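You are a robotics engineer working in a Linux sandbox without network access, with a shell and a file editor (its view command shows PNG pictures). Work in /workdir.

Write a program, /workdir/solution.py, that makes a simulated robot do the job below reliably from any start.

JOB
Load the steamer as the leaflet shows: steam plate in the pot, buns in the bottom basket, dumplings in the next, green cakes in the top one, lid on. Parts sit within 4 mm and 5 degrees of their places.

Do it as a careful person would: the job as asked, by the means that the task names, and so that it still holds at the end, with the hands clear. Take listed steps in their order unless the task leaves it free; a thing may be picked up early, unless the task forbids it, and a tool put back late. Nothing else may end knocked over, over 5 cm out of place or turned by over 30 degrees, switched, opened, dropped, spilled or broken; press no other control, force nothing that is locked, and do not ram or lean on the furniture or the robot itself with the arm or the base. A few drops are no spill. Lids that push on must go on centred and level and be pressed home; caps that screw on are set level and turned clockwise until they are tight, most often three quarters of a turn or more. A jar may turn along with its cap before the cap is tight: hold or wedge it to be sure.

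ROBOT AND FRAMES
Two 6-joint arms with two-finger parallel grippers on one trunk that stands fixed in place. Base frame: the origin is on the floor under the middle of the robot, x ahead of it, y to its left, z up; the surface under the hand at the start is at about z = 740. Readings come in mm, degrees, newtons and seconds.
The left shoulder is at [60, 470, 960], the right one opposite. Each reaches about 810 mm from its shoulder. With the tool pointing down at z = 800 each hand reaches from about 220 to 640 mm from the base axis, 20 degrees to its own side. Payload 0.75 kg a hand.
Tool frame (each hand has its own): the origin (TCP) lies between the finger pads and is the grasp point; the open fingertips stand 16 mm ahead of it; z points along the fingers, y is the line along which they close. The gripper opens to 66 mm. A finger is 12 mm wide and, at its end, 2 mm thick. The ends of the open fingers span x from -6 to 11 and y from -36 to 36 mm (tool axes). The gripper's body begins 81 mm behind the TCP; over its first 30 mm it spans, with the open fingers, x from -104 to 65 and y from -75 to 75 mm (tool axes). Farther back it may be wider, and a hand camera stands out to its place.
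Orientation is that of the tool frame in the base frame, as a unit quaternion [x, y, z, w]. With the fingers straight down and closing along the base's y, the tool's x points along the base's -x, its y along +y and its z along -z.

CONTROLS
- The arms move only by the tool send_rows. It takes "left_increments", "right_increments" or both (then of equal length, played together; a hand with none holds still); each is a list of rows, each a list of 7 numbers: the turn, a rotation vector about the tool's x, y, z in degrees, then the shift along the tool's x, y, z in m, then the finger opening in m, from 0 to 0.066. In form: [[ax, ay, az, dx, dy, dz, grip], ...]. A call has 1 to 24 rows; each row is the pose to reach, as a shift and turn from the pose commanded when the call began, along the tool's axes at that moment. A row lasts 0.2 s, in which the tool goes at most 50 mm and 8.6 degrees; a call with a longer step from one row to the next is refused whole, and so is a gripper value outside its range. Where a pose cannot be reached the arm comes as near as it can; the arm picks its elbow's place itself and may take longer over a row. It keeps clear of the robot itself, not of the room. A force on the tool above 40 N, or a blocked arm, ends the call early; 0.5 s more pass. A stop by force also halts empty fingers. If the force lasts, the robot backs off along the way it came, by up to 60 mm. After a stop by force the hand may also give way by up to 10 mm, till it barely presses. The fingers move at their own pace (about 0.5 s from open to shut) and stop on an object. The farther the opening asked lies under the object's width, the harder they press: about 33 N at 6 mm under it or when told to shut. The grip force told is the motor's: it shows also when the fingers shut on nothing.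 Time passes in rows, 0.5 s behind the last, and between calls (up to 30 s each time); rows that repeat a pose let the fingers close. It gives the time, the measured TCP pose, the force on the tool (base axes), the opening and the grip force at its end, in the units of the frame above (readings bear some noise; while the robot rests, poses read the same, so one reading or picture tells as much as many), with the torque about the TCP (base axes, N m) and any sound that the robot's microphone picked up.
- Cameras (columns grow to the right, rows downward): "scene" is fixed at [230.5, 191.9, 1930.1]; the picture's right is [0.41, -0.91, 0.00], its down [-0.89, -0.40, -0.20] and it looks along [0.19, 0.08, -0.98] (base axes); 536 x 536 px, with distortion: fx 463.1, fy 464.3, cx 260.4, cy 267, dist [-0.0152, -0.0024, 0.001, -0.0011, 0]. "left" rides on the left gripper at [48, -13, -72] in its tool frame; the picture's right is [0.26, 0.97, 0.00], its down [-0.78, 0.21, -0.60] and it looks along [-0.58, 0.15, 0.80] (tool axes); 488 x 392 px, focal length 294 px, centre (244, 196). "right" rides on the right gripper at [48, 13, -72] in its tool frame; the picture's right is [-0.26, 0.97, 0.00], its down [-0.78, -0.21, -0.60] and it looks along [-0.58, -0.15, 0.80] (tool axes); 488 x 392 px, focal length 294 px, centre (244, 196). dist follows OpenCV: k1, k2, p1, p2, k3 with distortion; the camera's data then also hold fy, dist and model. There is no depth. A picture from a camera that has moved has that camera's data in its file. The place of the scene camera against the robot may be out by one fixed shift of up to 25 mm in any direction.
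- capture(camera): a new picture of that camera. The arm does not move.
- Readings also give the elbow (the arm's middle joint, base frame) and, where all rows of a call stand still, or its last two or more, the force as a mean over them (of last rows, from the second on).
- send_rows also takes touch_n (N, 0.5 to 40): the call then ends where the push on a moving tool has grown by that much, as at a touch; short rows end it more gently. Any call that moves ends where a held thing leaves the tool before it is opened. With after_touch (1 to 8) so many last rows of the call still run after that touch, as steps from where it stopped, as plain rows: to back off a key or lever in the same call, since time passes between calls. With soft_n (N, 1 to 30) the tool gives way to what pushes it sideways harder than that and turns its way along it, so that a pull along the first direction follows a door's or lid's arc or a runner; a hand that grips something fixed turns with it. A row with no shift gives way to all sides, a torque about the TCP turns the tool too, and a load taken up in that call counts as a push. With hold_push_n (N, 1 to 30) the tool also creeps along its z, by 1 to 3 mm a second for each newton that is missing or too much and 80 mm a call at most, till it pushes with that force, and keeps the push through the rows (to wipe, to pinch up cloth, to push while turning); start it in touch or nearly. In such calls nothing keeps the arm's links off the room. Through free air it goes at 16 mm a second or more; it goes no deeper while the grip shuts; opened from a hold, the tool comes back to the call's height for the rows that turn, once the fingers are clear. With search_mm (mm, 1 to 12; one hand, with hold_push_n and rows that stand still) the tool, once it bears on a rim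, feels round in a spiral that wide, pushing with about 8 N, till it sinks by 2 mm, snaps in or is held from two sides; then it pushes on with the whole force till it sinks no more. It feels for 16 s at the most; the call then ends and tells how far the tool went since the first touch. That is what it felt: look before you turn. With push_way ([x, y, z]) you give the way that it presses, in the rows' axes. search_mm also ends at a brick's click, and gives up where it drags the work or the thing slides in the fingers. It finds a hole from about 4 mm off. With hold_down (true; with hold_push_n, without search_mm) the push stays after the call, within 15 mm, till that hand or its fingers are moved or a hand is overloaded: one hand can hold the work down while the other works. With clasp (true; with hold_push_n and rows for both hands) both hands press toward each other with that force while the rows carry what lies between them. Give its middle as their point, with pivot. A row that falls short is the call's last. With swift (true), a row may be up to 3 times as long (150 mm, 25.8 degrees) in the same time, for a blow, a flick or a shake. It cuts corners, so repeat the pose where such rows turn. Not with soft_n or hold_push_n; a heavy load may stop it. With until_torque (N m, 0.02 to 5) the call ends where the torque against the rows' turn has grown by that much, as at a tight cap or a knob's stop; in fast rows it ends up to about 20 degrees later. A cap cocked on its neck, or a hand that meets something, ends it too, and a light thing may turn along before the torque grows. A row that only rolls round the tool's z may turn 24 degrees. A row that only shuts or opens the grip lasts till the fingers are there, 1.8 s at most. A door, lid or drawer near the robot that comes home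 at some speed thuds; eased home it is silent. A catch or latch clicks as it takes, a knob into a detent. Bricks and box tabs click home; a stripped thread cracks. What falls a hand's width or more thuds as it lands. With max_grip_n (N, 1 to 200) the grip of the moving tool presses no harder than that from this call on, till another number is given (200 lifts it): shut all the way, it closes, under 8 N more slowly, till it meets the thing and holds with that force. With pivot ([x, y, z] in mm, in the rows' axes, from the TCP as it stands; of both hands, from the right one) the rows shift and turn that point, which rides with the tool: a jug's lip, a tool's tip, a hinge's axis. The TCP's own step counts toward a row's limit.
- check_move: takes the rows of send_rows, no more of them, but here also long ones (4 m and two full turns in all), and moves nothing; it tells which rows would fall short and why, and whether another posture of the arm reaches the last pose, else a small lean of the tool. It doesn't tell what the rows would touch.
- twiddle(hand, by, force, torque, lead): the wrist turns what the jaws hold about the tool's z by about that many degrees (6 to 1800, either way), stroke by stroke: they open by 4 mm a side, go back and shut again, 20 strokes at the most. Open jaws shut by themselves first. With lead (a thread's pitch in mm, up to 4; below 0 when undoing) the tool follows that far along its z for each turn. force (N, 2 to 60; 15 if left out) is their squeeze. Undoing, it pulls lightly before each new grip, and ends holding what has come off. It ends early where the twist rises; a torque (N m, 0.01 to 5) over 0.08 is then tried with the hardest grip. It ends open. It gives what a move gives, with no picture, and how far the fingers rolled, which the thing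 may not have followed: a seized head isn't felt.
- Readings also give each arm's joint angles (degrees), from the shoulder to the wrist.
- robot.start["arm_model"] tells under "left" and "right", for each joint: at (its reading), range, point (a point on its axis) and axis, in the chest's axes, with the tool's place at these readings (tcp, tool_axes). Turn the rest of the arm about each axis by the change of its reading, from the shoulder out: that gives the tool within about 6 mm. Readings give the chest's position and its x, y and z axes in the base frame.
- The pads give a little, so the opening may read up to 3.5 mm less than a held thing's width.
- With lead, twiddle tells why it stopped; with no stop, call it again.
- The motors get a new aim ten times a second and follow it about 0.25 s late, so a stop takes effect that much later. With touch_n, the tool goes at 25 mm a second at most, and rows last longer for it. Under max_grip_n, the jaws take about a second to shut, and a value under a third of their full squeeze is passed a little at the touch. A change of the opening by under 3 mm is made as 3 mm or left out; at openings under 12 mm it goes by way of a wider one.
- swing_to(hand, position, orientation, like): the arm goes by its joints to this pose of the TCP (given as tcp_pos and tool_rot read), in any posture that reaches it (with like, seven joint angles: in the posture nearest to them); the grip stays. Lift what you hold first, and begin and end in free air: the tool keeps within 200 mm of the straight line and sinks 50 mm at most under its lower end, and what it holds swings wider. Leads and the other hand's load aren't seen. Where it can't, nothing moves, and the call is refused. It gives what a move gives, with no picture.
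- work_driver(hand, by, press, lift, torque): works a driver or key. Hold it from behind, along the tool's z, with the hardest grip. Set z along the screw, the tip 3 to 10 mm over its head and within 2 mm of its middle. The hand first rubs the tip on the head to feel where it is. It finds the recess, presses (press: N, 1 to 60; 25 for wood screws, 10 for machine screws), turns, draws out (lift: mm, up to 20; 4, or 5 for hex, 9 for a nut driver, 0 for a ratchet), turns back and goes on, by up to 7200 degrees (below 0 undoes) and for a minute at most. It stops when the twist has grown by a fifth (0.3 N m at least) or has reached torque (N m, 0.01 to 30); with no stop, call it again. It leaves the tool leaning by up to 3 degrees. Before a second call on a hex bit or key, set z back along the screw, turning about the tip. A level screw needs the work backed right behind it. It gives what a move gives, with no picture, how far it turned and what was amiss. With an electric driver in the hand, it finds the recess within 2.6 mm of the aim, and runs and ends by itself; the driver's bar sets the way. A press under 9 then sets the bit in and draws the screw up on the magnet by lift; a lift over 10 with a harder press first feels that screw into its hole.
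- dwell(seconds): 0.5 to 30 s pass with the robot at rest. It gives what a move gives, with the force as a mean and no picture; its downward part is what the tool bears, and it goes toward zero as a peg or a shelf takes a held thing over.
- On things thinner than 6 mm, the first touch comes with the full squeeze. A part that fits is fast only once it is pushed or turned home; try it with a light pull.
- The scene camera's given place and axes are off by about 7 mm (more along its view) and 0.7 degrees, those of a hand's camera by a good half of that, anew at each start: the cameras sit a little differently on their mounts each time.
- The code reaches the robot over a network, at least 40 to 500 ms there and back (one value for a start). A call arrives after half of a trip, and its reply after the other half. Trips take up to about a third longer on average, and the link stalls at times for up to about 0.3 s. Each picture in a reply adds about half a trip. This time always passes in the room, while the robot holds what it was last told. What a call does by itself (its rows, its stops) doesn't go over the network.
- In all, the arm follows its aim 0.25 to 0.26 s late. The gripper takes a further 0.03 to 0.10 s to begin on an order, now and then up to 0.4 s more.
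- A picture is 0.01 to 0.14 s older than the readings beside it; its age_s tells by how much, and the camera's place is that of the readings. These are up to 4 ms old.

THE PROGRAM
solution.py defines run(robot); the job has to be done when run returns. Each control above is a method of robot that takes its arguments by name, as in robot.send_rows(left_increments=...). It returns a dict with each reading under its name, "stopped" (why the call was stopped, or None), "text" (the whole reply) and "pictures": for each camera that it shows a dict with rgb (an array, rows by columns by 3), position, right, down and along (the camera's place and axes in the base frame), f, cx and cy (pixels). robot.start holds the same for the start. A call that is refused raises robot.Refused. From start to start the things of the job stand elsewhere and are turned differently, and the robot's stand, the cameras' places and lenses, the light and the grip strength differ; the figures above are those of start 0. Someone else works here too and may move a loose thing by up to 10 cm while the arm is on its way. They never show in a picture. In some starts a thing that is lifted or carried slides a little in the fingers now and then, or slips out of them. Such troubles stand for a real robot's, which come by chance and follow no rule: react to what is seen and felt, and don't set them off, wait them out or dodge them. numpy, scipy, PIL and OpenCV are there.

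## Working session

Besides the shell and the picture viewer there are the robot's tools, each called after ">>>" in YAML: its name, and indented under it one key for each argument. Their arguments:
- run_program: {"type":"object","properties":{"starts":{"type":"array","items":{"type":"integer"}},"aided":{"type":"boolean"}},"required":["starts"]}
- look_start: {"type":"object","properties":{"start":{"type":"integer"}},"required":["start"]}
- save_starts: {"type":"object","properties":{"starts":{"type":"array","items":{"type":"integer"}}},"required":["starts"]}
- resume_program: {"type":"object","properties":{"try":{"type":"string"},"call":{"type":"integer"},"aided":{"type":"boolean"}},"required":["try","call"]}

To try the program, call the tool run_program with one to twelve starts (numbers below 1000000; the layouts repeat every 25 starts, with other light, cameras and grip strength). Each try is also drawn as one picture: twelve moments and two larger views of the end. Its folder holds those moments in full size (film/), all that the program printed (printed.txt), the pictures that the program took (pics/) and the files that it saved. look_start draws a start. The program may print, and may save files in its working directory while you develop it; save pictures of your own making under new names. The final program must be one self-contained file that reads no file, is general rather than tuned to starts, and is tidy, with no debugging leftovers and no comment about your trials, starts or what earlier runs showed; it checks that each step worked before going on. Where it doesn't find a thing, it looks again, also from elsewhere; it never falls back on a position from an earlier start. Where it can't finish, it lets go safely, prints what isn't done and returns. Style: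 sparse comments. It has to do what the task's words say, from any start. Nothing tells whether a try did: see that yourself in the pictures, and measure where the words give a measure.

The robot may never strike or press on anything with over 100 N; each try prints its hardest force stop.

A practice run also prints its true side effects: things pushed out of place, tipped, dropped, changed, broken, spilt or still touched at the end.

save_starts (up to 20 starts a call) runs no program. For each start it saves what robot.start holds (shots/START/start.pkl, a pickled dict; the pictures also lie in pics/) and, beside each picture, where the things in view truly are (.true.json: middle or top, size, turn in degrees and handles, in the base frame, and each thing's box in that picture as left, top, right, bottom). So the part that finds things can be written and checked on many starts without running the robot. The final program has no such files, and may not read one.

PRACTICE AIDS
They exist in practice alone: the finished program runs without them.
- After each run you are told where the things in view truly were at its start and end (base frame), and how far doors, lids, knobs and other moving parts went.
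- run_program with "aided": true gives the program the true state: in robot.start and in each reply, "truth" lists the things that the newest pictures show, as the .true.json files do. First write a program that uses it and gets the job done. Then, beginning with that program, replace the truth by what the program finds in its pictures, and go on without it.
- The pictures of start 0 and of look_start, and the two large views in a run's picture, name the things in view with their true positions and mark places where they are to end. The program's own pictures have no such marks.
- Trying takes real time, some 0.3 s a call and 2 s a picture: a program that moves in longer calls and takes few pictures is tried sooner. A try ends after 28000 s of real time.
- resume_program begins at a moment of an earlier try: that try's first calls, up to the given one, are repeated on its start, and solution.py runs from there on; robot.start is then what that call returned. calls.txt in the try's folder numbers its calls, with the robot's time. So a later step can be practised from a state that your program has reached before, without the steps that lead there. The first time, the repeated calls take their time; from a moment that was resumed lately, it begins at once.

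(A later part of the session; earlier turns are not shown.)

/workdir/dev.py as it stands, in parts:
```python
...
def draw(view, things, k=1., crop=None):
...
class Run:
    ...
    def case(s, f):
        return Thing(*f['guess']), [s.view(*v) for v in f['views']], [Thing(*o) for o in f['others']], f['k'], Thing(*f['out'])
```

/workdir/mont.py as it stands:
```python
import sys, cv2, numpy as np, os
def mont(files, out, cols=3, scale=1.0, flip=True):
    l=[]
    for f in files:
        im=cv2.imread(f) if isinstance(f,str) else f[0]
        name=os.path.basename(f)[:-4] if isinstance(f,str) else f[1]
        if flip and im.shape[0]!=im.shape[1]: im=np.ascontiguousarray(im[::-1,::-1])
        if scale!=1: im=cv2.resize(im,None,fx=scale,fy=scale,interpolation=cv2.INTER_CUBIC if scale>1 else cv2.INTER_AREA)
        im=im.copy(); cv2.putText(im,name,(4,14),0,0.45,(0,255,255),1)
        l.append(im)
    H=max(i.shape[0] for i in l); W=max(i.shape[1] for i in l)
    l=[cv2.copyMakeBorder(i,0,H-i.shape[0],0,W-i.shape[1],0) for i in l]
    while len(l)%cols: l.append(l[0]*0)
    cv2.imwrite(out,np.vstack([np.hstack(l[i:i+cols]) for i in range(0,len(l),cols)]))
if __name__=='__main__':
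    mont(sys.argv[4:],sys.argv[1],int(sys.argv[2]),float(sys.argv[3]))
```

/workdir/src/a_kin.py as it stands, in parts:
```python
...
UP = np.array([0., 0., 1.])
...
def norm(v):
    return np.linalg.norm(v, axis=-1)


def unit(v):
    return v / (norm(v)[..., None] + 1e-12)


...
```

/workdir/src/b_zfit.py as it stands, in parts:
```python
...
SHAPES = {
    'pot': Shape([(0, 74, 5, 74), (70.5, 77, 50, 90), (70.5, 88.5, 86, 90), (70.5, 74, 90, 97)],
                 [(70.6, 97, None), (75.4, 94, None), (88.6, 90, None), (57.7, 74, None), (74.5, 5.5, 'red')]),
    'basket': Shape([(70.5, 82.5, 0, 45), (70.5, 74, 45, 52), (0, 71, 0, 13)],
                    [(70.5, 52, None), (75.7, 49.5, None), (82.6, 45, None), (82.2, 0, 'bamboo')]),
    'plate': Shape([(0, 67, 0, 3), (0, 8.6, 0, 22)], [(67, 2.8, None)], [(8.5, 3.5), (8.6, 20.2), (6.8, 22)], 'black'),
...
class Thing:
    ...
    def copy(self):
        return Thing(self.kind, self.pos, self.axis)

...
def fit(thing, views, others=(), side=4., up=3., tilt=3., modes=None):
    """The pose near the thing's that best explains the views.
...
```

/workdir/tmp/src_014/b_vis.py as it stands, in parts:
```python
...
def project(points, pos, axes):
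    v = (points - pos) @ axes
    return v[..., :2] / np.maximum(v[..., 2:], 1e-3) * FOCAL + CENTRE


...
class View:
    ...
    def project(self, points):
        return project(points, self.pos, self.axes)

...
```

>>> run_program:
  starts: [1,3,5,10,14,16,17,20,2,8,13,23]
  aided: true

```text
start 1: the simulator could not run this start; take another

start 3: the program ran to its end; ended at 926 s after 454 calls; force stops 0; side effects: none; picture: runs/015_start3/film.png
truly, at the start (base frame, mm): steamer pot middle [615.0, 150.0, 788.0], turned -30.0 degrees; steam plate middle [608.0, -253.0, 751.0], turned 174.0 degrees; bamboo steamer basket middle [656.0, 379.0, 766.0], turned 174.0 degrees; frozen white bun middle [366.0, 165.0, 764.0], turned -89.0 degrees; frozen white bun middle [444.0, 166.0, 764.0], turned -52.0 degrees; frozen white bun middle [367.0, 86.0, 764.0], turned -15.0 degrees; frozen white bun middle [445.0, 87.0, 764.0], turned 22.0 degrees; bamboo steamer basket middle [467.0, 607.0, 766.0], turned 2.0 degrees; frozen yellow dumpling middle [369.0, 15.0, 764.0], turned -89.0 degrees; frozen yellow dumpling middle [447.0, 16.0, 764.0], turned -52.0 degrees; frozen yellow dumpling middle [382.0, -42.0, 764.0], turned -75.0 degrees; frozen yellow dumpling middle [447.0, -87.0, 764.0], turned -4.0 degrees; frozen yellow dumpling middle [363.0, -284.0, 764.0], turned 4.0 degrees; bamboo steamer basket middle [425.0, 345.0, 766.0], turned -40.0 degrees; frozen green rice cake middle [427.0, -392.0, 750.0], turned 50.0 degrees; frozen green rice cake middle [464.0, -247.0, 758.0], turned 27.0 degrees
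truly, at the end (base frame, mm): steamer pot middle [588.0, 166.0, 788.0], turned -29.0 degrees; steam plate middle [591.0, 167.0, 825.0], turned -105.0 degrees; bamboo steamer basket middle [588.0, 168.0, 856.0], turned 151.0 degrees; frozen white bun middle [366.0, 165.0, 764.0], turned -89.0 degrees; frozen white bun middle [444.0, 166.0, 764.0], turned -52.0 degrees; frozen white bun middle [367.0, 86.0, 764.0], turned -15.0 degrees; frozen white bun middle [445.0, 87.0, 764.0], turned 22.0 degrees; bamboo steamer basket middle [467.0, 607.0, 766.0], turned 2.0 degrees; frozen yellow dumpling middle [375.0, -145.0, 764.0], turned -113.0 degrees; frozen yellow dumpling middle [447.0, 16.0, 764.0], turned -52.0 degrees; frozen yellow dumpling middle [385.0, 227.0, 756.0], turned -131.0 degrees; frozen yellow dumpling middle [447.0, -87.0, 764.0], turned -4.0 degrees; frozen yellow dumpling middle [363.0, -284.0, 764.0], turned 4.0 degrees; bamboo steamer basket middle [425.0, 345.0, 766.0], turned -40.0 degrees; frozen green rice cake middle [427.0, -392.0, 750.0], turned 50.0 degrees; frozen green rice cake middle [464.0, -247.0, 758.0], turned 27.0 degrees
trying again: the pot cannot be measured
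trying again: the pot cannot be measured
trying again: the pot cannot be measured
trying again: the pot cannot be measured
trying again: the pot cannot be measured
trying again: the pot cannot be measured
trying again: the pot cannot be measured
trying again: the pot cannot be measured
trying again: the pot cannot be measured
stopped: the basket could not be seated
not done: bottom basket, buns, middle basket, dumplings, top basket, cakes, lid
calls 455 real 2462 cpu 270

start 5: the program ran to its end; ended at 3114 s after 1563 calls; force stops 0; side effects: none; picture: runs/015_start5/film.png
truly, at the start (base frame, mm): steamer pot middle [615.0, 200.0, 788.0], turned -30.0 degrees; steam plate middle [712.0, -213.0, 751.0], turned -68.0 degrees; bamboo steamer basket middle [637.0, 411.0, 766.0], turned -88.0 degrees; frozen white bun middle [384.0, 221.0, 764.0], turned -90.0 degrees; frozen white bun middle [462.0, 221.0, 764.0], turned -53.0 degrees; frozen white bun middle [384.0, 142.0, 764.0], turned -16.0 degrees; frozen white bun middle [462.0, 142.0, 764.0], turned 21.0 degrees; bamboo steamer basket middle [563.0, 672.0, 766.0], turned 82.0 degrees; frozen yellow dumpling middle [384.0, 71.0, 764.0], turned -90.0 degrees; frozen yellow dumpling middle [552.0, -195.0, 756.0], turned 132.0 degrees; frozen yellow dumpling middle [384.0, 0.0, 764.0], turned -16.0 degrees; frozen yellow dumpling middle [583.0, -131.0, 756.0], turned -3.0 degrees; frozen yellow dumpling middle [497.0, -346.0, 756.0], turned 19.0 degrees; bamboo steamer basket middle [425.0, 395.0, 766.0], turned -40.0 degrees; frozen green rice cake middle [549.0, -263.0, 750.0], turned 176.0 degrees; frozen green rice cake middle [384.0, -142.0, 758.0], turned -53.0 degrees
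truly, at the end (base frame, mm): steamer pot middle [599.0, 222.0, 788.0], turned -31.0 degrees; bamboo steamer basket middle [599.0, 223.0, 856.0], turned -31.0 degrees; bamboo steamer basket middle [596.0, 223.0, 946.0], turned -30.0 degrees; bamboo steamer basket middle [597.0, 223.0, 901.0], turned -31.0 degrees; bamboo steamer lid middle [597.0, 223.0, 988.0], turned -156.0 degrees
trying again: the pot cannot be measured
trying again: the pot cannot be measured
trying again: the pot cannot be measured
trying again: the pot cannot be measured
trying again: the pot cannot be measured
stopped: the lid could not be seated
not done: lid
calls 1564 real 4625 cpu 333

start 10: the program ran to its end; ended at 2857 s after 1388 calls; force stops 0; side effects: none; picture: runs/015_start10/film.png
truly, at the start (base frame, mm): steamer pot middle [615.0, 150.0, 788.0], turned -30.0 degrees; steam plate middle [664.0, -364.0, 751.0], turned -10.0 degrees; bamboo steamer basket middle [652.0, 376.0, 766.0], turned -99.0 degrees; frozen white bun middle [392.0, 29.0, 764.0], turned -170.0 degrees; frozen white bun middle [457.0, 188.0, 764.0], turned -54.0 degrees; frozen white bun middle [344.0, 103.0, 764.0], turned 161.0 degrees; frozen white bun middle [456.0, 109.0, 764.0], turned 20.0 degrees; bamboo steamer basket middle [557.0, 608.0, 766.0], turned 122.0 degrees; frozen yellow dumpling middle [444.0, -81.0, 764.0], turned 71.0 degrees; frozen yellow dumpling middle [351.0, -36.0, 764.0], turned 14.0 degrees; frozen yellow dumpling middle [485.0, -25.0, 764.0], turned -8.0 degrees; frozen yellow dumpling middle [367.0, -359.0, 756.0], turned 67.0 degrees; frozen yellow dumpling middle [374.0, -102.0, 764.0], turned 57.0 degrees; bamboo steamer basket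 middle [416.0, 382.0, 766.0], turned -3.0 degrees; frozen green rice cake middle [484.0, -224.0, 758.0], turned 111.0 degrees; frozen green rice cake middle [578.0, -221.0, 750.0], turned -113.0 degrees
truly, at the end (base frame, mm): steamer pot middle [597.0, 172.0, 788.0], turned -31.0 degrees; bamboo steamer basket middle [599.0, 171.0, 856.0], turned -30.0 degrees; bamboo steamer basket middle [596.0, 175.0, 949.0], turned 143.0 degrees; frozen yellow dumpling middle [646.0, 174.0, 905.0], turned -10.0 degrees; frozen yellow dumpling middle [618.0, 129.0, 905.0], turned 30.0 degrees; frozen yellow dumpling middle [565.0, 191.0, 905.0], turned 128.0 degrees; frozen yellow dumpling middle [613.0, 212.0, 905.0], turned 124.0 degrees; bamboo steamer basket middle [601.0, 170.0, 901.0], turned -31.0 degrees; frozen green rice cake middle [561.0, 151.0, 947.0], turned 95.0 degrees; frozen green rice cake middle [578.0, -221.0, 750.0], turned -113.0 degrees; frozen green rice cake middle [640.0, 173.0, 949.0], turned -26.0 degrees; frozen green rice cake middle [613.0, 135.0, 949.0], turned -151.0 degrees; frozen green rice cake middle [612.0, 213.0, 946.0], turned 106.0 degrees; bamboo steamer lid middle [667.0, -78.0, 763.0], turned -94.0 degrees
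trying again: the bun slipped out of the fingers
trying again: the grasp missed the cake
trying again: something is in the way of the cake
trying again: something is in the way of the cake
trying again: the basket is not where it was
trying again: the cake is out of reach
trying again: the cake is out of reach
trying again: the cake is out of reach
stopped: the cakes could not be laid in their places
not done: cakes, lid
calls 1389 real 4744 cpu 380

start 14: the program ran to its end; ended at 1279 s after 617 calls; force stops 0; side effects: none; picture: runs/015_start14/film.png
truly, at the start (base frame, mm): steamer pot middle [515.0, 200.0, 788.0], turned -30.0 degrees; steam plate middle [729.0, -216.0, 751.0], turned 70.0 degrees; bamboo steamer basket middle [524.0, 422.0, 766.0], turned -93.0 degrees; frozen white bun middle [358.0, 15.0, 764.0], turned 82.0 degrees; frozen white bun middle [362.0, 221.0, 764.0], turned -53.0 degrees; frozen white bun middle [284.0, 142.0, 764.0], turned -16.0 degrees; frozen white bun middle [362.0, 142.0, 764.0], turned 21.0 degrees; bamboo steamer basket middle [450.0, 636.0, 766.0], turned -8.0 degrees; frozen yellow dumpling middle [230.0, -8.0, 760.0], turned -105.0 degrees; frozen yellow dumpling middle [394.0, -127.0, 764.0], turned 72.0 degrees; frozen yellow dumpling middle [467.0, -357.0, 756.0], turned 91.0 degrees; frozen yellow dumpling middle [560.0, -203.0, 756.0], turned -150.0 degrees; frozen yellow dumpling middle [276.0, 52.0, 764.0], turned 83.0 degrees; bamboo steamer basket middle [325.0, 395.0, 766.0], turned -40.0 degrees; frozen green rice cake middle [527.0, -290.0, 750.0], turned -54.0 degrees; frozen green rice cake middle [284.0, -142.0, 758.0], turned -53.0 degrees
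truly, at the end (base frame, mm): steamer pot middle [515.0, 200.0, 788.0], turned -30.0 degrees; bamboo steamer basket middle [515.0, 200.0, 856.0], turned 150.0 degrees; frozen white bun middle [526.0, 160.0, 860.0], turned -47.0 degrees; frozen white bun middle [555.0, 211.0, 860.0], turned -84.0 degrees; frozen white bun middle [475.0, 189.0, 860.0], turned 179.0 degrees; frozen white bun middle [505.0, 240.0, 860.0], turned 115.0 degrees; bamboo steamer basket middle [450.0, 636.0, 766.0], turned -8.0 degrees; frozen yellow dumpling middle [230.0, -8.0, 759.0], turned -105.0 degrees; frozen yellow dumpling middle [394.0, -127.0, 764.0], turned 72.0 degrees; frozen yellow dumpling middle [467.0, -357.0, 756.0], turned 91.0 degrees; frozen yellow dumpling middle [560.0, -203.0, 756.0], turned -150.0 degrees; frozen yellow dumpling middle [276.0, 52.0, 764.0], turned 83.0 degrees; bamboo steamer basket middle [515.0, 200.0, 901.0], turned -31.0 degrees; frozen green rice cake middle [527.0, -290.0, 750.0], turned -54.0 degrees; frozen green rice cake middle [284.0, -142.0, 758.0], turned -53.0 degrees; frozen green rice cake middle [302.0, -288.0, 750.0], turned -77.0 degrees
trying again: the pot cannot be measured
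trying again: the pot cannot be measured
trying again: the pot cannot be measured
trying again: the pot cannot be measured
trying again: the pot cannot be measured
trying again: the pot cannot be measured
trying again: the pot cannot be measured
trying again: the pot cannot be measured
trying again: the pot cannot be measured
stopped: the basket could not be seated
not done: middle basket, dumplings, top basket, cakes, lid
calls 618 real 2791 cpu 272

start 16: the program ran to its end; ended at 1142 s after 504 calls; force stops 0; side effects: none; picture: runs/015_start16/film.png
truly, at the start (base frame, mm): steamer pot middle [565.0, 100.0, 788.0], turned -30.0 degrees; steam plate middle [659.0, -308.0, 751.0], turned 22.0 degrees; bamboo steamer basket middle [628.0, 335.0, 766.0], turned -86.0 degrees; frozen white bun middle [326.0, 127.0, 764.0], turned 135.0 degrees; frozen white bun middle [412.0, 121.0, 764.0], turned -53.0 degrees; frozen white bun middle [284.0, 34.0, 761.0], turned 1.0 degrees; frozen white bun middle [412.0, 42.0, 764.0], turned 21.0 degrees; bamboo steamer basket middle [617.0, 591.0, 766.0], turned 20.0 degrees; frozen yellow dumpling middle [316.0, -27.0, 764.0], turned -51.0 degrees; frozen yellow dumpling middle [412.0, -29.0, 764.0], turned -53.0 degrees; frozen yellow dumpling middle [334.0, -100.0, 764.0], turned -16.0 degrees; frozen yellow dumpling middle [412.0, -100.0, 764.0], turned 21.0 degrees; frozen yellow dumpling middle [334.0, -171.0, 764.0], turned 58.0 degrees; bamboo steamer basket middle [401.0, 332.0, 766.0], turned -46.0 degrees; frozen green rice cake middle [330.0, -426.0, 750.0], turned -17.0 degrees; frozen green rice cake middle [494.0, -259.0, 750.0], turned 62.0 degrees
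truly, at the end (base frame, mm): steamer pot middle [547.0, 124.0, 788.0], turned -31.0 degrees; steam plate middle [547.0, 123.0, 825.0], turned 80.0 degrees; bamboo steamer basket middle [548.0, 123.0, 856.0], turned -34.0 degrees; frozen white bun middle [326.0, 127.0, 764.0], turned 135.0 degrees; frozen white bun middle [412.0, 121.0, 764.0], turned -53.0 degrees; frozen white bun middle [284.0, 34.0, 761.0], turned 1.0 degrees; frozen white bun middle [372.0, 190.0, 756.0], turned 57.0 degrees; bamboo steamer basket middle [617.0, 591.0, 766.0], turned 20.0 degrees; frozen yellow dumpling middle [316.0, -27.0, 764.0], turned -51.0 degrees; frozen yellow dumpling middle [345.0, 72.0, 764.0], turned -38.0 degrees; frozen yellow dumpling middle [334.0, -100.0, 764.0], turned -16.0 degrees; frozen yellow dumpling middle [412.0, -100.0, 764.0], turned 21.0 degrees; frozen yellow dumpling middle [334.0, -171.0, 764.0], turned 58.0 degrees; bamboo steamer basket middle [401.0, 332.0, 766.0], turned -46.0 degrees; frozen green rice cake middle [330.0, -426.0, 750.0], turned -17.0 degrees; frozen green rice cake middle [494.0, -259.0, 750.0], turned 62.0 degrees
trying again: the grasp missed the plate
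trying again: the plate had been moved
trying again: the plate cannot be put down as it is held
trying again: the pot cannot be measured
trying again: the pot cannot be measured
trying again: the pot cannot be measured
trying again: the pot cannot be measured
trying again: the pot cannot be measured
trying again: the pot cannot be measured
trying again: the pot cannot be measured
trying again: the pot cannot be measured
trying again: the pot cannot be measured
stopped: the basket could not be seated
not done: bottom basket, buns, middle basket, dumplings, top basket, cakes, lid
calls 505 real 2567 cpu 224

start 17: the program ran to its end; ended at 1042 s after 466 calls; force stops 0; side effects: none; picture: runs/015_start17/film.png
truly, at the start (base frame, mm): steamer pot middle [565.0, 100.0, 788.0], turned -29.0 degrees; steam plate middle [624.0, -277.0, 751.0], turned -96.0 degrees; bamboo steamer basket middle [589.0, 316.0, 766.0], turned -98.0 degrees; frozen white bun middle [334.0, 121.0, 764.0], turned -90.0 degrees; frozen white bun middle [412.0, 121.0, 764.0], turned -53.0 degrees; frozen white bun middle [334.0, 42.0, 764.0], turned -16.0 degrees; frozen white bun middle [412.0, 42.0, 764.0], turned 21.0 degrees; bamboo steamer basket middle [556.0, 558.0, 766.0], turned -22.0 degrees; frozen yellow dumpling middle [305.0, -34.0, 764.0], turned -124.0 degrees; frozen yellow dumpling middle [412.0, -29.0, 764.0], turned -53.0 degrees; frozen yellow dumpling middle [334.0, -100.0, 764.0], turned -16.0 degrees; frozen yellow dumpling middle [442.0, -101.0, 764.0], turned -91.0 degrees; bamboo steamer basket middle [375.0, 295.0, 766.0], turned -40.0 degrees; frozen green rice cake middle [391.0, -209.0, 758.0], turned -180.0 degrees; frozen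 green rice cake middle [301.0, -351.0, 758.0], turned 102.0 degrees; frozen green rice cake middle [326.0, -202.0, 758.0], turned -168.0 degrees
truly, at the end (base frame, mm): steamer pot middle [550.0, 123.0, 788.0], turned -29.0 degrees; steam plate middle [551.0, 122.0, 825.0], turned -21.0 degrees; bamboo steamer basket middle [551.0, 123.0, 856.0], turned -31.0 degrees; frozen white bun middle [334.0, 121.0, 764.0], turned -90.0 degrees; frozen white bun middle [412.0, 121.0, 764.0], turned -53.0 degrees; frozen white bun middle [334.0, 42.0, 764.0], turned -16.0 degrees; frozen white bun middle [412.0, 42.0, 764.0], turned 21.0 degrees; bamboo steamer basket middle [556.0, 558.0, 766.0], turned -22.0 degrees; frozen yellow dumpling middle [469.0, 408.0, 756.0], turned 11.0 degrees; frozen yellow dumpling middle [412.0, -29.0, 764.0], turned -53.0 degrees; frozen yellow dumpling middle [483.0, -12.0, 756.0], turned -71.0 degrees; frozen yellow dumpling middle [479.0, -402.0, 756.0], turned -70.0 degrees; frozen yellow dumpling middle [442.0, -101.0, 764.0], turned -91.0 degrees; bamboo steamer basket middle [375.0, 295.0, 766.0], turned -40.0 degrees; frozen green rice cake middle [391.0, -209.0, 758.0], turned -180.0 degrees; frozen green rice cake middle [301.0, -351.0, 758.0], turned 102.0 degrees
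trying again: the pot cannot be measured
trying again: the pot cannot be measured
trying again: the pot cannot be measured
trying again: the pot cannot be measured
trying again: the pot cannot be measured
trying again: the pot cannot be measured
trying again: the pot cannot be measured
trying again: the pot cannot be measured
trying again: the pot cannot be measured
stopped: the basket could not be seated
not done: bottom basket, buns, middle basket, dumplings, top basket, cakes, lid
calls 467 real 2481 cpu 265

start 20: the program did not end by itself; ended at 199 s after 72 calls; force stops 0; side effects: none; picture: runs/015_start20/film.png
truly, at the start (base frame, mm): steamer pot middle [515.0, 150.0, 788.0], turned -30.0 degrees; steam plate middle [574.0, -311.0, 751.0], turned 150.0 degrees; bamboo steamer basket middle [570.0, 392.0, 766.0], turned -78.0 degrees; frozen white bun middle [284.0, 171.0, 764.0], turned -90.0 degrees; frozen white bun middle [362.0, 171.0, 764.0], turned -53.0 degrees; frozen white bun middle [249.0, 100.0, 764.0], turned -7.0 degrees; frozen white bun middle [362.0, 92.0, 764.0], turned 21.0 degrees; bamboo steamer basket middle [463.0, 636.0, 766.0], turned 114.0 degrees; frozen yellow dumpling middle [284.0, 21.0, 764.0], turned -90.0 degrees; frozen yellow dumpling middle [362.0, 21.0, 764.0], turned -53.0 degrees; frozen yellow dumpling middle [438.0, -325.0, 756.0], turned 90.0 degrees; frozen yellow dumpling middle [362.0, -50.0, 764.0], turned 21.0 degrees; frozen yellow dumpling middle [236.0, -40.0, 761.0], turned 157.0 degrees; bamboo steamer basket middle [334.0, 351.0, 766.0], turned -39.0 degrees; frozen green rice cake middle [417.0, -239.0, 753.0], turned -93.0 degrees; frozen green rice cake middle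 [436.0, -430.0, 750.0], turned -175.0 degrees
truly, at the end (base frame, mm): steamer pot middle [515.0, 150.0, 788.0], turned -30.0 degrees; steam plate middle [574.0, -311.0, 751.0], turned 150.0 degrees; bamboo steamer basket middle [570.0, 392.0, 766.0], turned -78.0 degrees; frozen white bun middle [284.0, 171.0, 764.0], turned -90.0 degrees; frozen white bun middle [362.0, 171.0, 764.0], turned -53.0 degrees; frozen white bun middle [249.0, 100.0, 764.0], turned -7.0 degrees; frozen white bun middle [362.0, 92.0, 764.0], turned 21.0 degrees; bamboo steamer basket middle [463.0, 636.0, 766.0], turned 114.0 degrees; frozen yellow dumpling middle [284.0, 21.0, 764.0], turned -90.0 degrees; frozen yellow dumpling middle [362.0, 21.0, 764.0], turned -53.0 degrees; frozen yellow dumpling middle [438.0, -325.0, 756.0], turned 90.0 degrees; frozen yellow dumpling middle [362.0, -50.0, 764.0], turned 21.0 degrees; frozen yellow dumpling middle [236.0, -40.0, 761.0], turned 157.0 degrees; bamboo steamer basket middle [334.0, 351.0, 766.0], turned -39.0 degrees; frozen green rice cake middle [417.0, -239.0, 753.0], turned -93.0 degrees; frozen green rice cake middle [436.0, -430.0, 750.0], turned -175.0 degrees

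start 2: the program ran to its end; ended at 1826 s after 816 calls; force stops 0; side effects: none; picture: runs/015_start2/film.png
truly, at the start (base frame, mm): steamer pot middle [565.0, 300.0, 788.0], turned -30.0 degrees; steam plate middle [599.0, -88.0, 751.0], turned -170.0 degrees; bamboo steamer basket middle [619.0, 540.0, 766.0], turned -88.0 degrees; frozen white bun middle [328.0, 328.0, 764.0], turned -91.0 degrees; frozen white bun middle [406.0, 326.0, 764.0], turned -54.0 degrees; frozen white bun middle [327.0, 249.0, 764.0], turned -17.0 degrees; frozen white bun middle [405.0, 247.0, 764.0], turned 20.0 degrees; bamboo steamer basket middle [591.0, 777.0, 766.0], turned 146.0 degrees; frozen yellow dumpling middle [344.0, -10.0, 764.0], turned 92.0 degrees; frozen yellow dumpling middle [403.0, 176.0, 764.0], turned -54.0 degrees; frozen yellow dumpling middle [477.0, -37.0, 756.0], turned -46.0 degrees; frozen yellow dumpling middle [333.0, -266.0, 756.0], turned -73.0 degrees; bamboo steamer basket middle [384.0, 501.0, 766.0], turned -36.0 degrees; frozen green rice cake middle [352.0, -74.0, 758.0], turned -135.0 degrees; frozen green rice cake middle [420.0, -114.0, 758.0], turned -93.0 degrees; frozen green rice cake middle [462.0, -201.0, 750.0], turned 134.0 degrees
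truly, at the end (base frame, mm): steamer pot middle [565.0, 300.0, 788.0], turned -30.0 degrees; bamboo steamer basket middle [564.0, 300.0, 856.0], turned -29.0 degrees; bamboo steamer basket middle [562.0, 301.0, 946.0], turned 152.0 degrees; bamboo steamer basket middle [563.0, 300.0, 901.0], turned -33.0 degrees; bamboo steamer lid middle [562.0, 300.0, 988.0], turned -64.0 degrees
trying again: the cake slipped out of the fingers
the steamer is loaded
calls 817 real 3331 cpu 279

start 8: the program ran to its end; ended at 2365 s after 1126 calls; force stops 0; side effects: none; picture: runs/015_start8/film.png
truly, at the start (base frame, mm): steamer pot middle [615.0, 250.0, 788.0], turned -30.0 degrees; steam plate middle [620.0, -140.0, 751.0], turned -90.0 degrees; bamboo steamer basket middle [636.0, 478.0, 766.0], turned -89.0 degrees; frozen white bun middle [366.0, 266.0, 764.0], turned -79.0 degrees; frozen white bun middle [462.0, 271.0, 764.0], turned -53.0 degrees; frozen white bun middle [361.0, 187.0, 764.0], turned 71.0 degrees; frozen white bun middle [462.0, 192.0, 764.0], turned 21.0 degrees; bamboo steamer basket middle [559.0, 706.0, 766.0], turned -129.0 degrees; frozen yellow dumpling middle [384.0, 121.0, 764.0], turned -90.0 degrees; frozen yellow dumpling middle [462.0, 121.0, 764.0], turned -53.0 degrees; frozen yellow dumpling middle [361.0, 11.0, 764.0], turned -146.0 degrees; frozen yellow dumpling middle [449.0, -12.0, 764.0], turned -164.0 degrees; frozen yellow dumpling middle [394.0, -301.0, 756.0], turned 154.0 degrees; bamboo steamer basket middle [425.0, 445.0, 766.0], turned -40.0 degrees; frozen green rice cake middle [458.0, -75.0, 758.0], turned 167.0 degrees; frozen green rice cake middle [340.0, -150.0, 756.0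], turned -115.0 degrees
truly, at the end (base frame, mm): steamer pot middle [599.0, 271.0, 788.0], turned -31.0 degrees; bamboo steamer basket middle [600.0, 273.0, 856.0], turned -29.0 degrees; bamboo steamer basket middle [599.0, 272.0, 946.0], turned 151.0 degrees; bamboo steamer basket middle [601.0, 272.0, 901.0], turned -28.0 degrees; bamboo steamer lid middle [601.0, 272.0, 988.0], turned -76.0 degrees
trying again: the bun slipped out of the fingers
trying again: a cake is gone from its place
trying again: the cake slipped out of the fingers
the steamer is loaded
calls 1127 real 3904 cpu 307

start 13: the program ran to its end; ended at 1242 s after 482 calls; force stops 0; side effects: none; picture: runs/015_start13/film.png
truly, at the start (base frame, mm): steamer pot middle [627.0, 270.0, 788.0], turned 177.0 degrees; steam plate middle [668.0, -128.0, 751.0], turned 177.0 degrees; bamboo steamer basket middle [641.0, 496.0, 766.0], turned 91.0 degrees; frozen white bun middle [378.0, 277.0, 764.0], turned -90.0 degrees; frozen white bun middle [456.0, 278.0, 764.0], turned -53.0 degrees; frozen white bun middle [378.0, 198.0, 764.0], turned -16.0 degrees; frozen white bun middle [456.0, 199.0, 764.0], turned 21.0 degrees; bamboo steamer basket middle [480.0, 713.0, 766.0], turned -79.0 degrees; frozen yellow dumpling middle [379.0, 127.0, 764.0], turned -90.0 degrees; frozen yellow dumpling middle [457.0, 128.0, 764.0], turned -53.0 degrees; frozen yellow dumpling middle [330.0, 68.0, 761.0], turned 103.0 degrees; frozen yellow dumpling middle [457.0, 57.0, 764.0], turned 21.0 degrees; frozen yellow dumpling middle [557.0, -303.0, 756.0], turned -127.0 degrees; bamboo steamer basket middle [426.0, 486.0, 766.0], turned 8.0 degrees; frozen green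 rice cake middle [480.0, -8.0, 758.0], turned 102.0 degrees; frozen green rice cake middle [372.0, -10.0, 758.0], turned -31.0 degrees
truly, at the end (base frame, mm): steamer pot middle [593.0, 284.0, 788.0], turned 175.0 degrees; steam plate middle [592.0, 283.0, 825.0], turned -58.0 degrees; bamboo steamer basket middle [591.0, 284.0, 856.0], turned -6.0 degrees; frozen white bun middle [378.0, 277.0, 764.0], turned -90.0 degrees; frozen white bun middle [456.0, 278.0, 764.0], turned -53.0 degrees; frozen white bun middle [378.0, 198.0, 764.0], turned -16.0 degrees; frozen white bun middle [456.0, 199.0, 764.0], turned 21.0 degrees; bamboo steamer basket middle [480.0, 713.0, 766.0], turned -79.0 degrees; frozen yellow dumpling middle [379.0, 127.0, 764.0], turned -90.0 degrees; frozen yellow dumpling middle [457.0, 128.0, 764.0], turned -53.0 degrees; frozen yellow dumpling middle [330.0, 68.0, 761.0], turned 103.0 degrees; frozen yellow dumpling middle [457.0, 57.0, 764.0], turned 21.0 degrees; frozen yellow dumpling middle [557.0, -303.0, 756.0], turned -127.0 degrees; bamboo steamer basket middle [426.0, 486.0, 766.0], turned 8.0 degrees; frozen green rice cake middle [480.0, -8.0, 758.0], turned 102.0 degrees; frozen green rice cake middle [399.0, 62.0, 758.0], turned 1.0 degrees
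trying again: the cake slipped out of the fingers
trying again: the pot cannot be measured
trying again: the pot cannot be measured
trying again: the pot cannot be measured
trying again: the pot cannot be measured
trying again: the pot cannot be measured
trying again: the pot cannot be measured
trying again: the pot cannot be measured
trying again: the pot cannot be measured
trying again: the pot cannot be measured
stopped: the basket could not be seated
not done: bottom basket, buns, middle basket, dumplings, top basket, cakes, lid
calls 483 real 2611 cpu 209

start 23: the program ran to its end; ended at 2000 s after 864 calls; force stops 0; side effects: none; picture: runs/015_start23/film.png
truly, at the start (base frame, mm): steamer pot middle [615.0, 249.0, 788.0], turned -26.0 degrees; steam plate middle [584.0, -143.0, 751.0], turned -88.0 degrees; bamboo steamer basket middle [641.0, 494.0, 766.0], turned -93.0 degrees; frozen white bun middle [384.0, 271.0, 764.0], turned -90.0 degrees; frozen white bun middle [462.0, 271.0, 764.0], turned -53.0 degrees; frozen white bun middle [384.0, 192.0, 764.0], turned -16.0 degrees; frozen white bun middle [462.0, 192.0, 764.0], turned 21.0 degrees; bamboo steamer basket middle [640.0, 727.0, 766.0], turned 175.0 degrees; frozen yellow dumpling middle [384.0, 121.0, 764.0], turned -90.0 degrees; frozen yellow dumpling middle [453.0, 100.0, 764.0], turned 88.0 degrees; frozen yellow dumpling middle [384.0, 50.0, 764.0], turned -16.0 degrees; frozen yellow dumpling middle [487.0, 19.0, 764.0], turned 99.0 degrees; frozen yellow dumpling middle [384.0, -21.0, 764.0], turned 58.0 degrees; bamboo steamer basket middle [425.0, 445.0, 766.0], turned -40.0 degrees; frozen green rice cake middle [416.0, -258.0, 750.0], turned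 94.0 degrees; frozen green rice cake middle [474.0, -56.0, 758.0], turned 174.0 degrees
truly, at the end (base frame, mm): steamer pot middle [599.0, 270.0, 788.0], turned -26.0 degrees; bamboo steamer basket middle [601.0, 269.0, 856.0], turned -25.0 degrees; frozen white bun middle [639.0, 282.0, 860.0], turned -123.0 degrees; frozen white bun middle [587.0, 309.0, 860.0], turned 42.0 degrees; frozen white bun middle [614.0, 231.0, 860.0], turned 62.0 degrees; frozen white bun middle [561.0, 255.0, 860.0], turned -128.0 degrees; bamboo steamer basket middle [640.0, 727.0, 766.0], turned 175.0 degrees; frozen yellow dumpling middle [384.0, 121.0, 764.0], turned -90.0 degrees; frozen yellow dumpling middle [453.0, 100.0, 764.0], turned 88.0 degrees; frozen yellow dumpling middle [528.0, 135.0, 756.0], turned 69.0 degrees; frozen yellow dumpling middle [487.0, 19.0, 764.0], turned 99.0 degrees; frozen yellow dumpling middle [404.0, -87.0, 764.0], turned 58.0 degrees; bamboo steamer basket middle [601.0, 271.0, 901.0], turned -24.0 degrees; frozen green rice cake middle [416.0, -258.0, 750.0], turned 94.0 degrees; frozen green rice cake middle [474.0, -56.0, 758.0], turned 174.0 degrees; frozen green rice cake middle [600.0, -267.0, 750.0], turned 44.0 degrees
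trying again: the dumpling slipped out of the fingers
trying again: the dumpling had been moved
trying again: the pot cannot be measured
trying again: the pot cannot be measured
trying again: the pot cannot be measured
trying again: the pot cannot be measured
trying again: the pot cannot be measured
trying again: the pot cannot be measured
trying again: the pot cannot be measured
trying again: the pot cannot be measured
trying again: the pot cannot be measured
trying again: the pot cannot be measured
trying again: the pot cannot be measured
trying again: the pot cannot be measured
trying again: the pot cannot be measured
stopped: the basket could not be seated
not done: middle basket, dumplings, top basket, cakes, lid
calls 865 real 3374 cpu 268
```

```bash
cd /workdir; ls runs/015_start20 runs/015_start1; cat runs/015_start20/printed.txt; tail -3 runs/015_start20/calls.txt | cut -c1-200; for s in 2 3 14 16; do echo == $s; grep -E '  pot \[|handle|wall|SLIDE|slid' runs/015_start$s/notes.txt | cut -c1-170 | awk '/wall/{printf "%s%s%s ", $3,$4,$5; next} {print}' | head -14; done
```

```text
runs/015_start1:
pics
printed.txt
solution.py

runs/015_start20:
calls.txt
film
film.png
pics
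printed.txt
solution.py
70 194.7 s send_rows
71 194.9 s capture
72 199.2 s send_rows
== 2
76   pot [570.3 306.9 739.1] [-0.1  0.1  0.5] 0.82 990 [[-54.0, 144.0, 299.0], [-139.0, 65.0, 295.0], [-127.0, -83.0, 298.0]]
[2.25.60. 77   handle 150.00 [175.5, 150.0, 150.0]
77 SLIDE [-27.   32.2   0. ] 535.69 500.68
[-0.21.20. 142   pot [570.2 306.9 739. ] [-0.1 -0.  -0.1] 0.78 751 [[-13.0, 150.0, 315.0], [-137.0, 67.0, 314.0], [-127.0, -85.0, 315.0]]
[0.20.30. 143   handle 149.50 [164.0, 149.5, 150.0]
[-0.1-0.70. 171   pot [570.1 306.7 738. ] [-0.1 -0.2 -1. ] 0.55 161 [[-11.0, 151.0, 328.0], [-137.0, 67.0, 330.0], [-128.0, -86.0, 331.0]]
[0.93.10. 172   handle 149.50 [166.5, 149.5, 149.0]
[-0.-0.10. [-0.6-1.20. [0.0.40. [-0.4-0.10. [-0.6-0.30. [-0.60.50. 337   pot [570.2 306.8 737.5] [ 0.1  0.1 -0.5] 0.55 160 [[-11.0, 151.0, 327.0], [-139.0, 65.0, 330.0], [-128.0, -83.0, 331.0]]
[-0.12.0. 338   handle 149.50 [166.5, 149.5, 149.5]
[0.-0.1 366   pot [570.4 306.3 737.9] [ 0.2 -0.5  0.4] 0.49 171 [[-13.0, 153.0, 354.0], [-137.0, 68.0, 351.0], [-129.0, -84.0, 356.0]]
[0.-0.5 374   pot [570.3 306.4 737.3] [ 0.1  0.1 -0.2] 0.51 170 [[-13.0, 152.0, 356.0], [-136.0, 65.0, 352.0], [-127.0, -85.0, 354.0]]
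[-0.20.30. 375   handle 149.50 [175.0, 149.5, 149.0]
[0.0.50. [-0.30.50. [-0.20.90. [0.0.90. [0.10.20. 535   pot [570.3 306.5 737.4] [0.1 0.2 0.2] 0.51 171 [[-11.0, 153.0, 355.0], [-137.0, 68.0, 352.0], [-129.0, -84.0, 356.0]]
[-0.1-0.50. 536   handle 149.50 [173.0, 149.5, 150.0]
== 3
76   pot [608.5 152.4 741.5] [-0.2 -0.1  0.3] 0.78 843 [[-18.0, 216.0, 258.0], [-148.0, 65.0, 310.0], [-161.0, -14.0, 311.0]]
[-6.-4.20. 77   handle 150.00 [146.5, 150.0, 150.5]
77 SLIDE [-36.4  21.    0. ] 633.82 591.82
[-0.20.10. 81   slid [-34.   18.6   7. ]
89   pot [581.2 168.5 741.2] [ 9.1 -4.9 -0.3] 0.74 906 [[-17.0, 161.0, 305.0], [-148.0, 68.0, 308.0], [-152.0, -57.0, 312.0]]
[2.8-0.1 90   handle 150.50 [158.0, 150.5, 151.0]
[0.1-0.1 181   pot [581.  168.4 741.4] [-0.2 -0.   0.2] 0.71 670 [[-58.0, 151.0, 327.0], [-149.0, 67.0, 330.0], [-152.0, -56.0, 332.0]]
[0.1-0.7 182   handle 150.50 [150.5, 150.5, 151.5]
[-0.10.40. 208   pot [581.5 167.9 741. ] [ 0.5 -0.6 -0.4] 0.44 166 [[-58.0, 151.0, 345.0], [-148.0, 66.0, 341.0], [-150.0, -56.0, 347.0]]
[-0.20.20. 215   pot [581.4 168.  741. ] [ 0.6 -0.6 -0.4] 0.45 163 [[-60.0, 150.0, 349.0], [-149.0, 67.0, 339.0], [-151.0, -56.0, 341.0]]
[-0.1-0.30. 222   pot [581.3 168.  741. ] [ 0.6 -0.3 -0.4] 0.43 165 [[-59.0, 152.0, 350.0], [-147.0, 67.0, 339.0], [-152.0, -57.0, 344.0]]
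[0.30.10. 229   pot [581.4 168.1 740.8] [ 0.4 -0.3 -0.6] 0.45 163 [[-60.0, 151.0, 348.0], [-147.0, 66.0, 340.0], [-151.0, -57.0, 337.0]]
[-0.3-0.20. 236   pot [581.3 168.1 741.1] [ 0.6 -0.1 -0.3] 0.43 163 [[-58.0, 152.0, 345.0], [-148.0, 67.0, 343.0], [-151.0, -56.0, 341.0]]
[0.40.20. 243   pot [581.4 168.  741. ] [ 0.3 -0.3 -0.4] 0.40 165 [[-59.0, 150.0, 345.0], [-148.0, 67.0, 343.0], [-150.0, -56.0, 344.0]]
== 14
76   pot [513.  203.1 739.5] [-0.1  0.3  0.3] 0.79 935 [[-14.0, 157.0, 310.0], [-140.0, 70.0, 304.0], [-130.0, -87.0, 306.0]]
[2.1-2.2 77   handle 149.50 [161.5, 149.5, 150.0]
77 SLIDE [-21.   36.4   0. ] 525.80 489.68
[-0.40.50. 146   pot [513.  203.  739.7] [-0.1 -0.1  0.1] 0.76 705 [[-11.0, 156.0, 323.0], [-140.0, 68.0, 324.0], [-129.0, -88.0, 325.0]]
[-0.21.80. 147   handle 149.50 [163.5, 149.5, 150.0]
[-0.1-0.60. 177   pot [513.  202.9 739.4] [ 0.1 -0.1 -0.3] 0.48 162 [[-13.0, 157.0, 340.0], [-141.0, 68.0, 340.0], [-130.0, -86.0, 342.0]]
[-0.5-1.50. 185   pot [513.  202.8 739. ] [ 0.5  1.3 -0.7] 0.47 162 [[-12.0, 156.0, 337.0], [-140.0, 68.0, 340.0], [-129.0, -86.0, 342.0]]
[0.1-0.1 193   pot [513.  202.9 739.1] [ 0.4  1.5 -0.5] 0.50 162 [[-11.0, 157.0, 336.0], [-141.0, 69.0, 341.0], [-128.0, -86.0, 341.0]]
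[0.0.30. 201   pot [513.  202.8 739. ] [ 0.4  1.1 -0.6] 0.51 161 [[-11.0, 157.0, 334.0], [-142.0, 68.0, 342.0], [-130.0, -87.0, 344.0]]
[-0.10.90. 202   handle 149.50 [167.0, 149.5, 149.5]
[-0.1-0.90. [0.-0.2 [-0.-0.20. [-0.3-0.30. 309   pot [513.1 202.8 738.3] [ 0.1 -0.1 -0.7] 0.51 159 [[-13.0, 157.0, 340.0], [-141.0, 68.0, 339.0], [-131.0, -87.0, 340.0]]
[0.41.70. 310   handle 149.50 [166.5, 149.5, 149.5]
[-0.4-0.20. 336   pot [513.3 202.7 738.8] [ 0.2 -0.1  0.5] 0.45 171 [[-12.0, 157.0, 363.0], [-141.0, 70.0, 361.0], [-130.0, -87.0, 364.0]]
[-0.3-0.80. 344   pot [513.2 202.7 738.5] [0.5 0.7 0.2] 0.46 169 [[-12.0, 156.0, 360.0], [-142.0, 68.0, 363.0], [-130.0, -87.0, 363.0]]
== 16
76   pot [573.7 103.9 740.3] [-0.6  0.8  0.7] 0.81 960 [[-50.0, 146.0, 311.0], [-115.0, 102.0, 308.0], [-153.0, -11.0, 307.0]]
[-4.3-2.40. 77   handle 150.00 [149.0, 150.0, 150.0]
77 SLIDE [-21.   36.4   0. ] 630.79 592.84
[-0.30.20. 81   slid [-20.7  29.6   5.9]
89   pot [555.9 128.  740. ] [  3.3 -12.3  -0.3] 0.79 947 [[-8.0, 156.0, 305.0], [-139.0, 69.0, 307.0], [-129.0, -86.0, 309.0]]
96   pot [556.2 127.7 740.1] [ 0.2 -0.3  0. ] 0.80 966 [[-10.0, 154.0, 308.0], [-139.0, 67.0, 308.0], [-146.0, -50.0, 310.0]]
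[3.2.60. 97   handle 149.00 [149.5, 149.0, 149.0]
[-0.2-0.70. 230   pot [556.  127.9 740.1] [-0.2  0.2  0.1] 0.74 742 [[-10.0, 154.0, 327.0], [-139.0, 68.0, 326.0], [-147.0, -49.0, 327.0]]
[-0.2-1.40. 231   handle 148.50 [148.5, 148.5, 149.0]
[0.30.30. 258   pot [555.9 127.5 739.9] [-0.  -0.3 -0.3] 0.43 161 [[-49.0, 145.0, 342.0], [-138.0, 68.0, 343.0], [-145.0, -48.0, 344.0]]
[0.30.70. 265   pot [556.  127.7 739.3] [-0.3 -0.8 -0.9] 0.41 162 [[-49.0, 145.0, 342.0], [-139.0, 68.0, 342.0], [-147.0, -50.0, 345.0]]
[-0.-0.10. 272   pot [556.  127.4 739.3] [-0.3 -1.  -0.8] 0.43 161 [[-48.0, 145.0, 340.0], [-140.0, 68.0, 341.0], [-146.0, -50.0, 343.0]]
[-0.4-0.20. 279   pot [555.9 127.7 739.7] [-0.1 -0.5 -0.4] 0.41 161 [[-48.0, 145.0, 341.0], [-139.0, 67.0, 342.0], [-146.0, -49.0, 344.0]]
[0.3-0. 286   pot [556.  127.8 739.6] [-0.3 -0.4 -0.5] 0.42 162 [[-49.0, 145.0, 339.0], [-138.0, 68.0, 339.0], [-146.0, -49.0, 345.0]]
```

```bash
cd /workdir; cat > tmp/pv.py <<'E'
import sys; sys.path.insert(0,'/workdir')
from dev import *
ims = []
for run, call in (('runs/015_start3', 208), ('runs/015_start5', None)):
    R = Run(run); F = [f for f in R.fits if f['guess'][0] == 'pot' and f['by'].startswith('measure') and (call is None or f['call'] == call)]
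    g, views, others, k, out = R.case(F[-1])
    near = [o for o in others if norm((o.pos - out.pos)[:2]) < 20]
    ims.append(np.hstack([draw(v, [out] + near, 1.) if i != 1 else v.rgb[::-1, ::-1, ::-1] for i, v in enumerate(views)]))
cv2.imwrite('tmp/pv.png', np.vstack(ims))
E
python3 tmp/pv.py
```

```text
(no output)
```

View /workdir/tmp/pv.png

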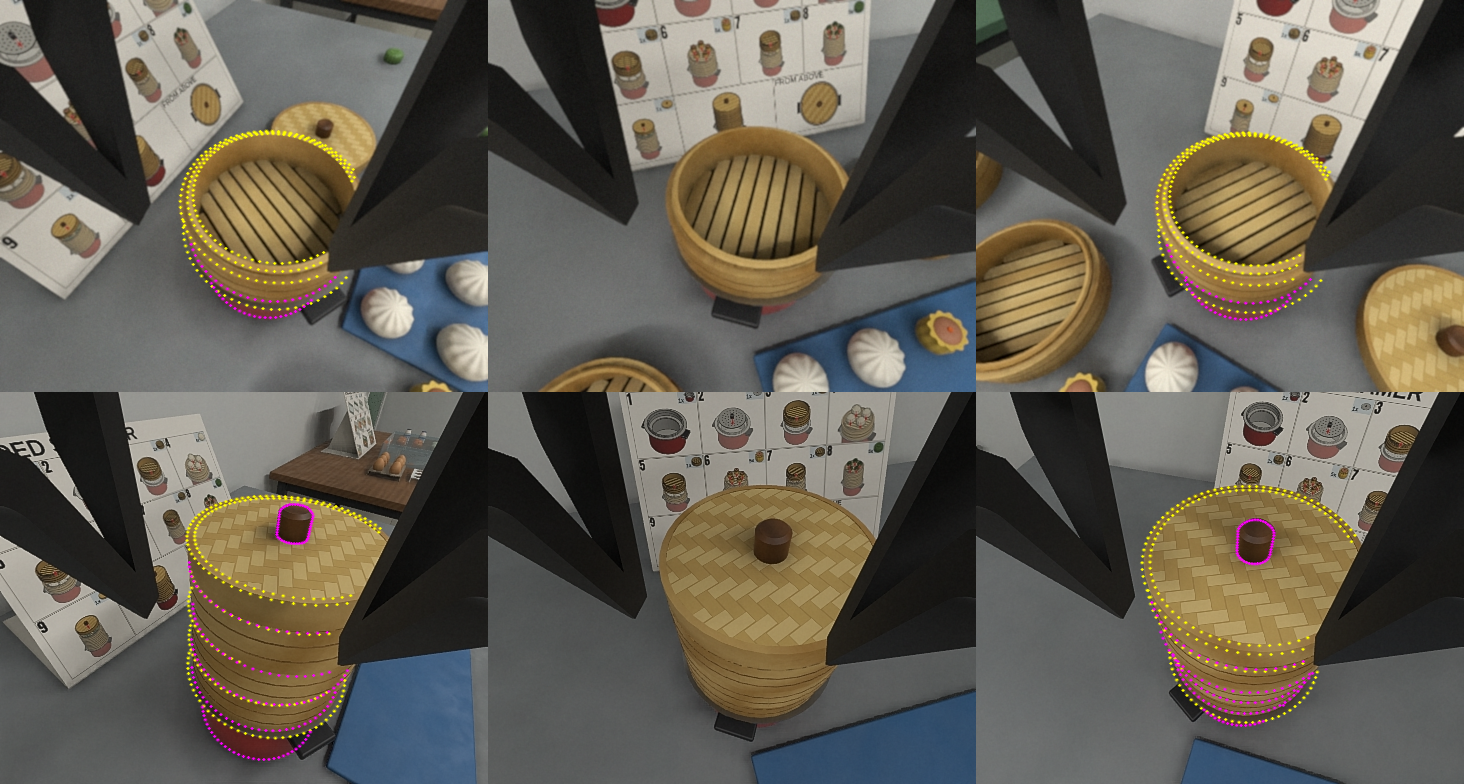

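```bash
cd /workdir; cat > tmp/pv2.py <<'E'
import sys; sys.path.insert(0,'/workdir')
from dev import *
ims = []; base = list(SHAPES['pot'].edges)
for run in ('runs/015_start5', 'runs/015_start3', 'runs/015_start14', 'runs/015_start8', 'runs/015_start23'):
    R = Run(run); F = [f for f in R.fits if f['guess'][0] == 'pot' and f['by'].startswith('measure')]
    P = R.case(F[1 if run[-2:] == '14' else 2])[4]
    for f in (F[-1],):
        g, views, others, k, out = R.case(f)
        for v in views:
            o = []
            for e in [(88.6, 90, None), (88.6, 86, None), (87.5, 90, None), (74.5, 5.5, 'red'), (74.5, 5.5, None), (72, 0, None), (70, 0, None), (82.2, 90, 'bamboo')]:
                SHAPES['pot'].edges = [e]
                t = fit(P, [v], others, side=.7, up=.3, tilt=.01); o.append('%.2f/%d' % (t.match, t.points))
            print(run[-2:], 'el %d' % np.degrees(np.arcsin(unit(v.pos - out.middle)[2])), *o)
        SHAPES['pot'].edges = base
        v = min(views, key=lambda v: unit(v.pos - out.middle)[2]); c = v.project((out.pos + UP * 55 + unit((v.pos - out.pos) * [1, 1, 0]) * 60)[None])[0]
        ims.append(np.clip(cv2.resize(cv2.getRectSubPix(v.rgb[..., ::-1].copy(), (160, 110), tuple(map(float, c))), None, fx=3, fy=3, interpolation=cv2.INTER_CUBIC)[::-1, ::-1] * 1.8, 0, 255).astype(np.uint8))
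cv2.imwrite('tmp/pv.png', np.vstack([np.hstack(ims[:2]), np.hstack(ims[2:4])]))
E
python3 tmp/pv2.py
```

```text
t5 el 55 0.75/39 0.75/36 0.73/39 0.56/31 0.78/31 0.79/21 0.00/0 0.69/21
t5 el 66 0.80/34 0.80/34 0.81/34 0.00/15 0.54/15 0.00/0 0.00/0 0.81/24
t5 el 66 0.81/34 0.73/34 0.83/34 0.02/18 0.93/18 0.00/0 0.00/0 0.80/30
t3 el 61 0.68/31 0.66/31 0.70/31 0.19/25 0.72/25 0.00/0 0.00/0 0.67/28
t3 el 60 0.75/30 0.71/29 0.73/30 0.01/24 0.49/24 0.00/0 0.00/0 0.66/27
t3 el 61 0.64/32 0.73/29 0.61/31 0.11/25 0.75/26 0.00/0 0.00/0 0.66/25
14 el 63 0.76/31 0.71/29 0.71/31 0.13/25 0.70/25 0.00/0 0.00/0 0.76/25
14 el 63 0.81/31 0.79/30 0.77/31 0.00/27 0.55/27 0.00/0 0.00/0 0.81/23
14 el 63 0.76/31 0.79/30 0.78/31 0.17/27 0.70/27 0.00/0 0.00/0 0.89/22
t8 el 65 0.80/36 0.84/36 0.80/36 0.07/21 0.55/21 0.00/0 0.00/0 0.72/30
t8 el 65 0.86/37 0.82/37 0.85/36 0.00/19 0.50/19 0.00/0 0.00/0 0.75/28
t8 el 65 0.79/37 0.82/36 0.79/36 0.01/18 0.79/18 0.00/0 0.00/0 0.69/23
23 el 63 0.81/30 0.78/29 0.82/30 0.04/27 0.81/27 0.00/0 0.00/0 0.71/24
23 el 63 0.74/31 0.82/30 0.75/31 0.00/25 0.43/25 0.00/0 0.00/0 0.67/27
23 el 63 0.80/31 0.84/29 0.78/31 0.19/25 0.70/25 0.00/0 0.00/0 0.59/23
```

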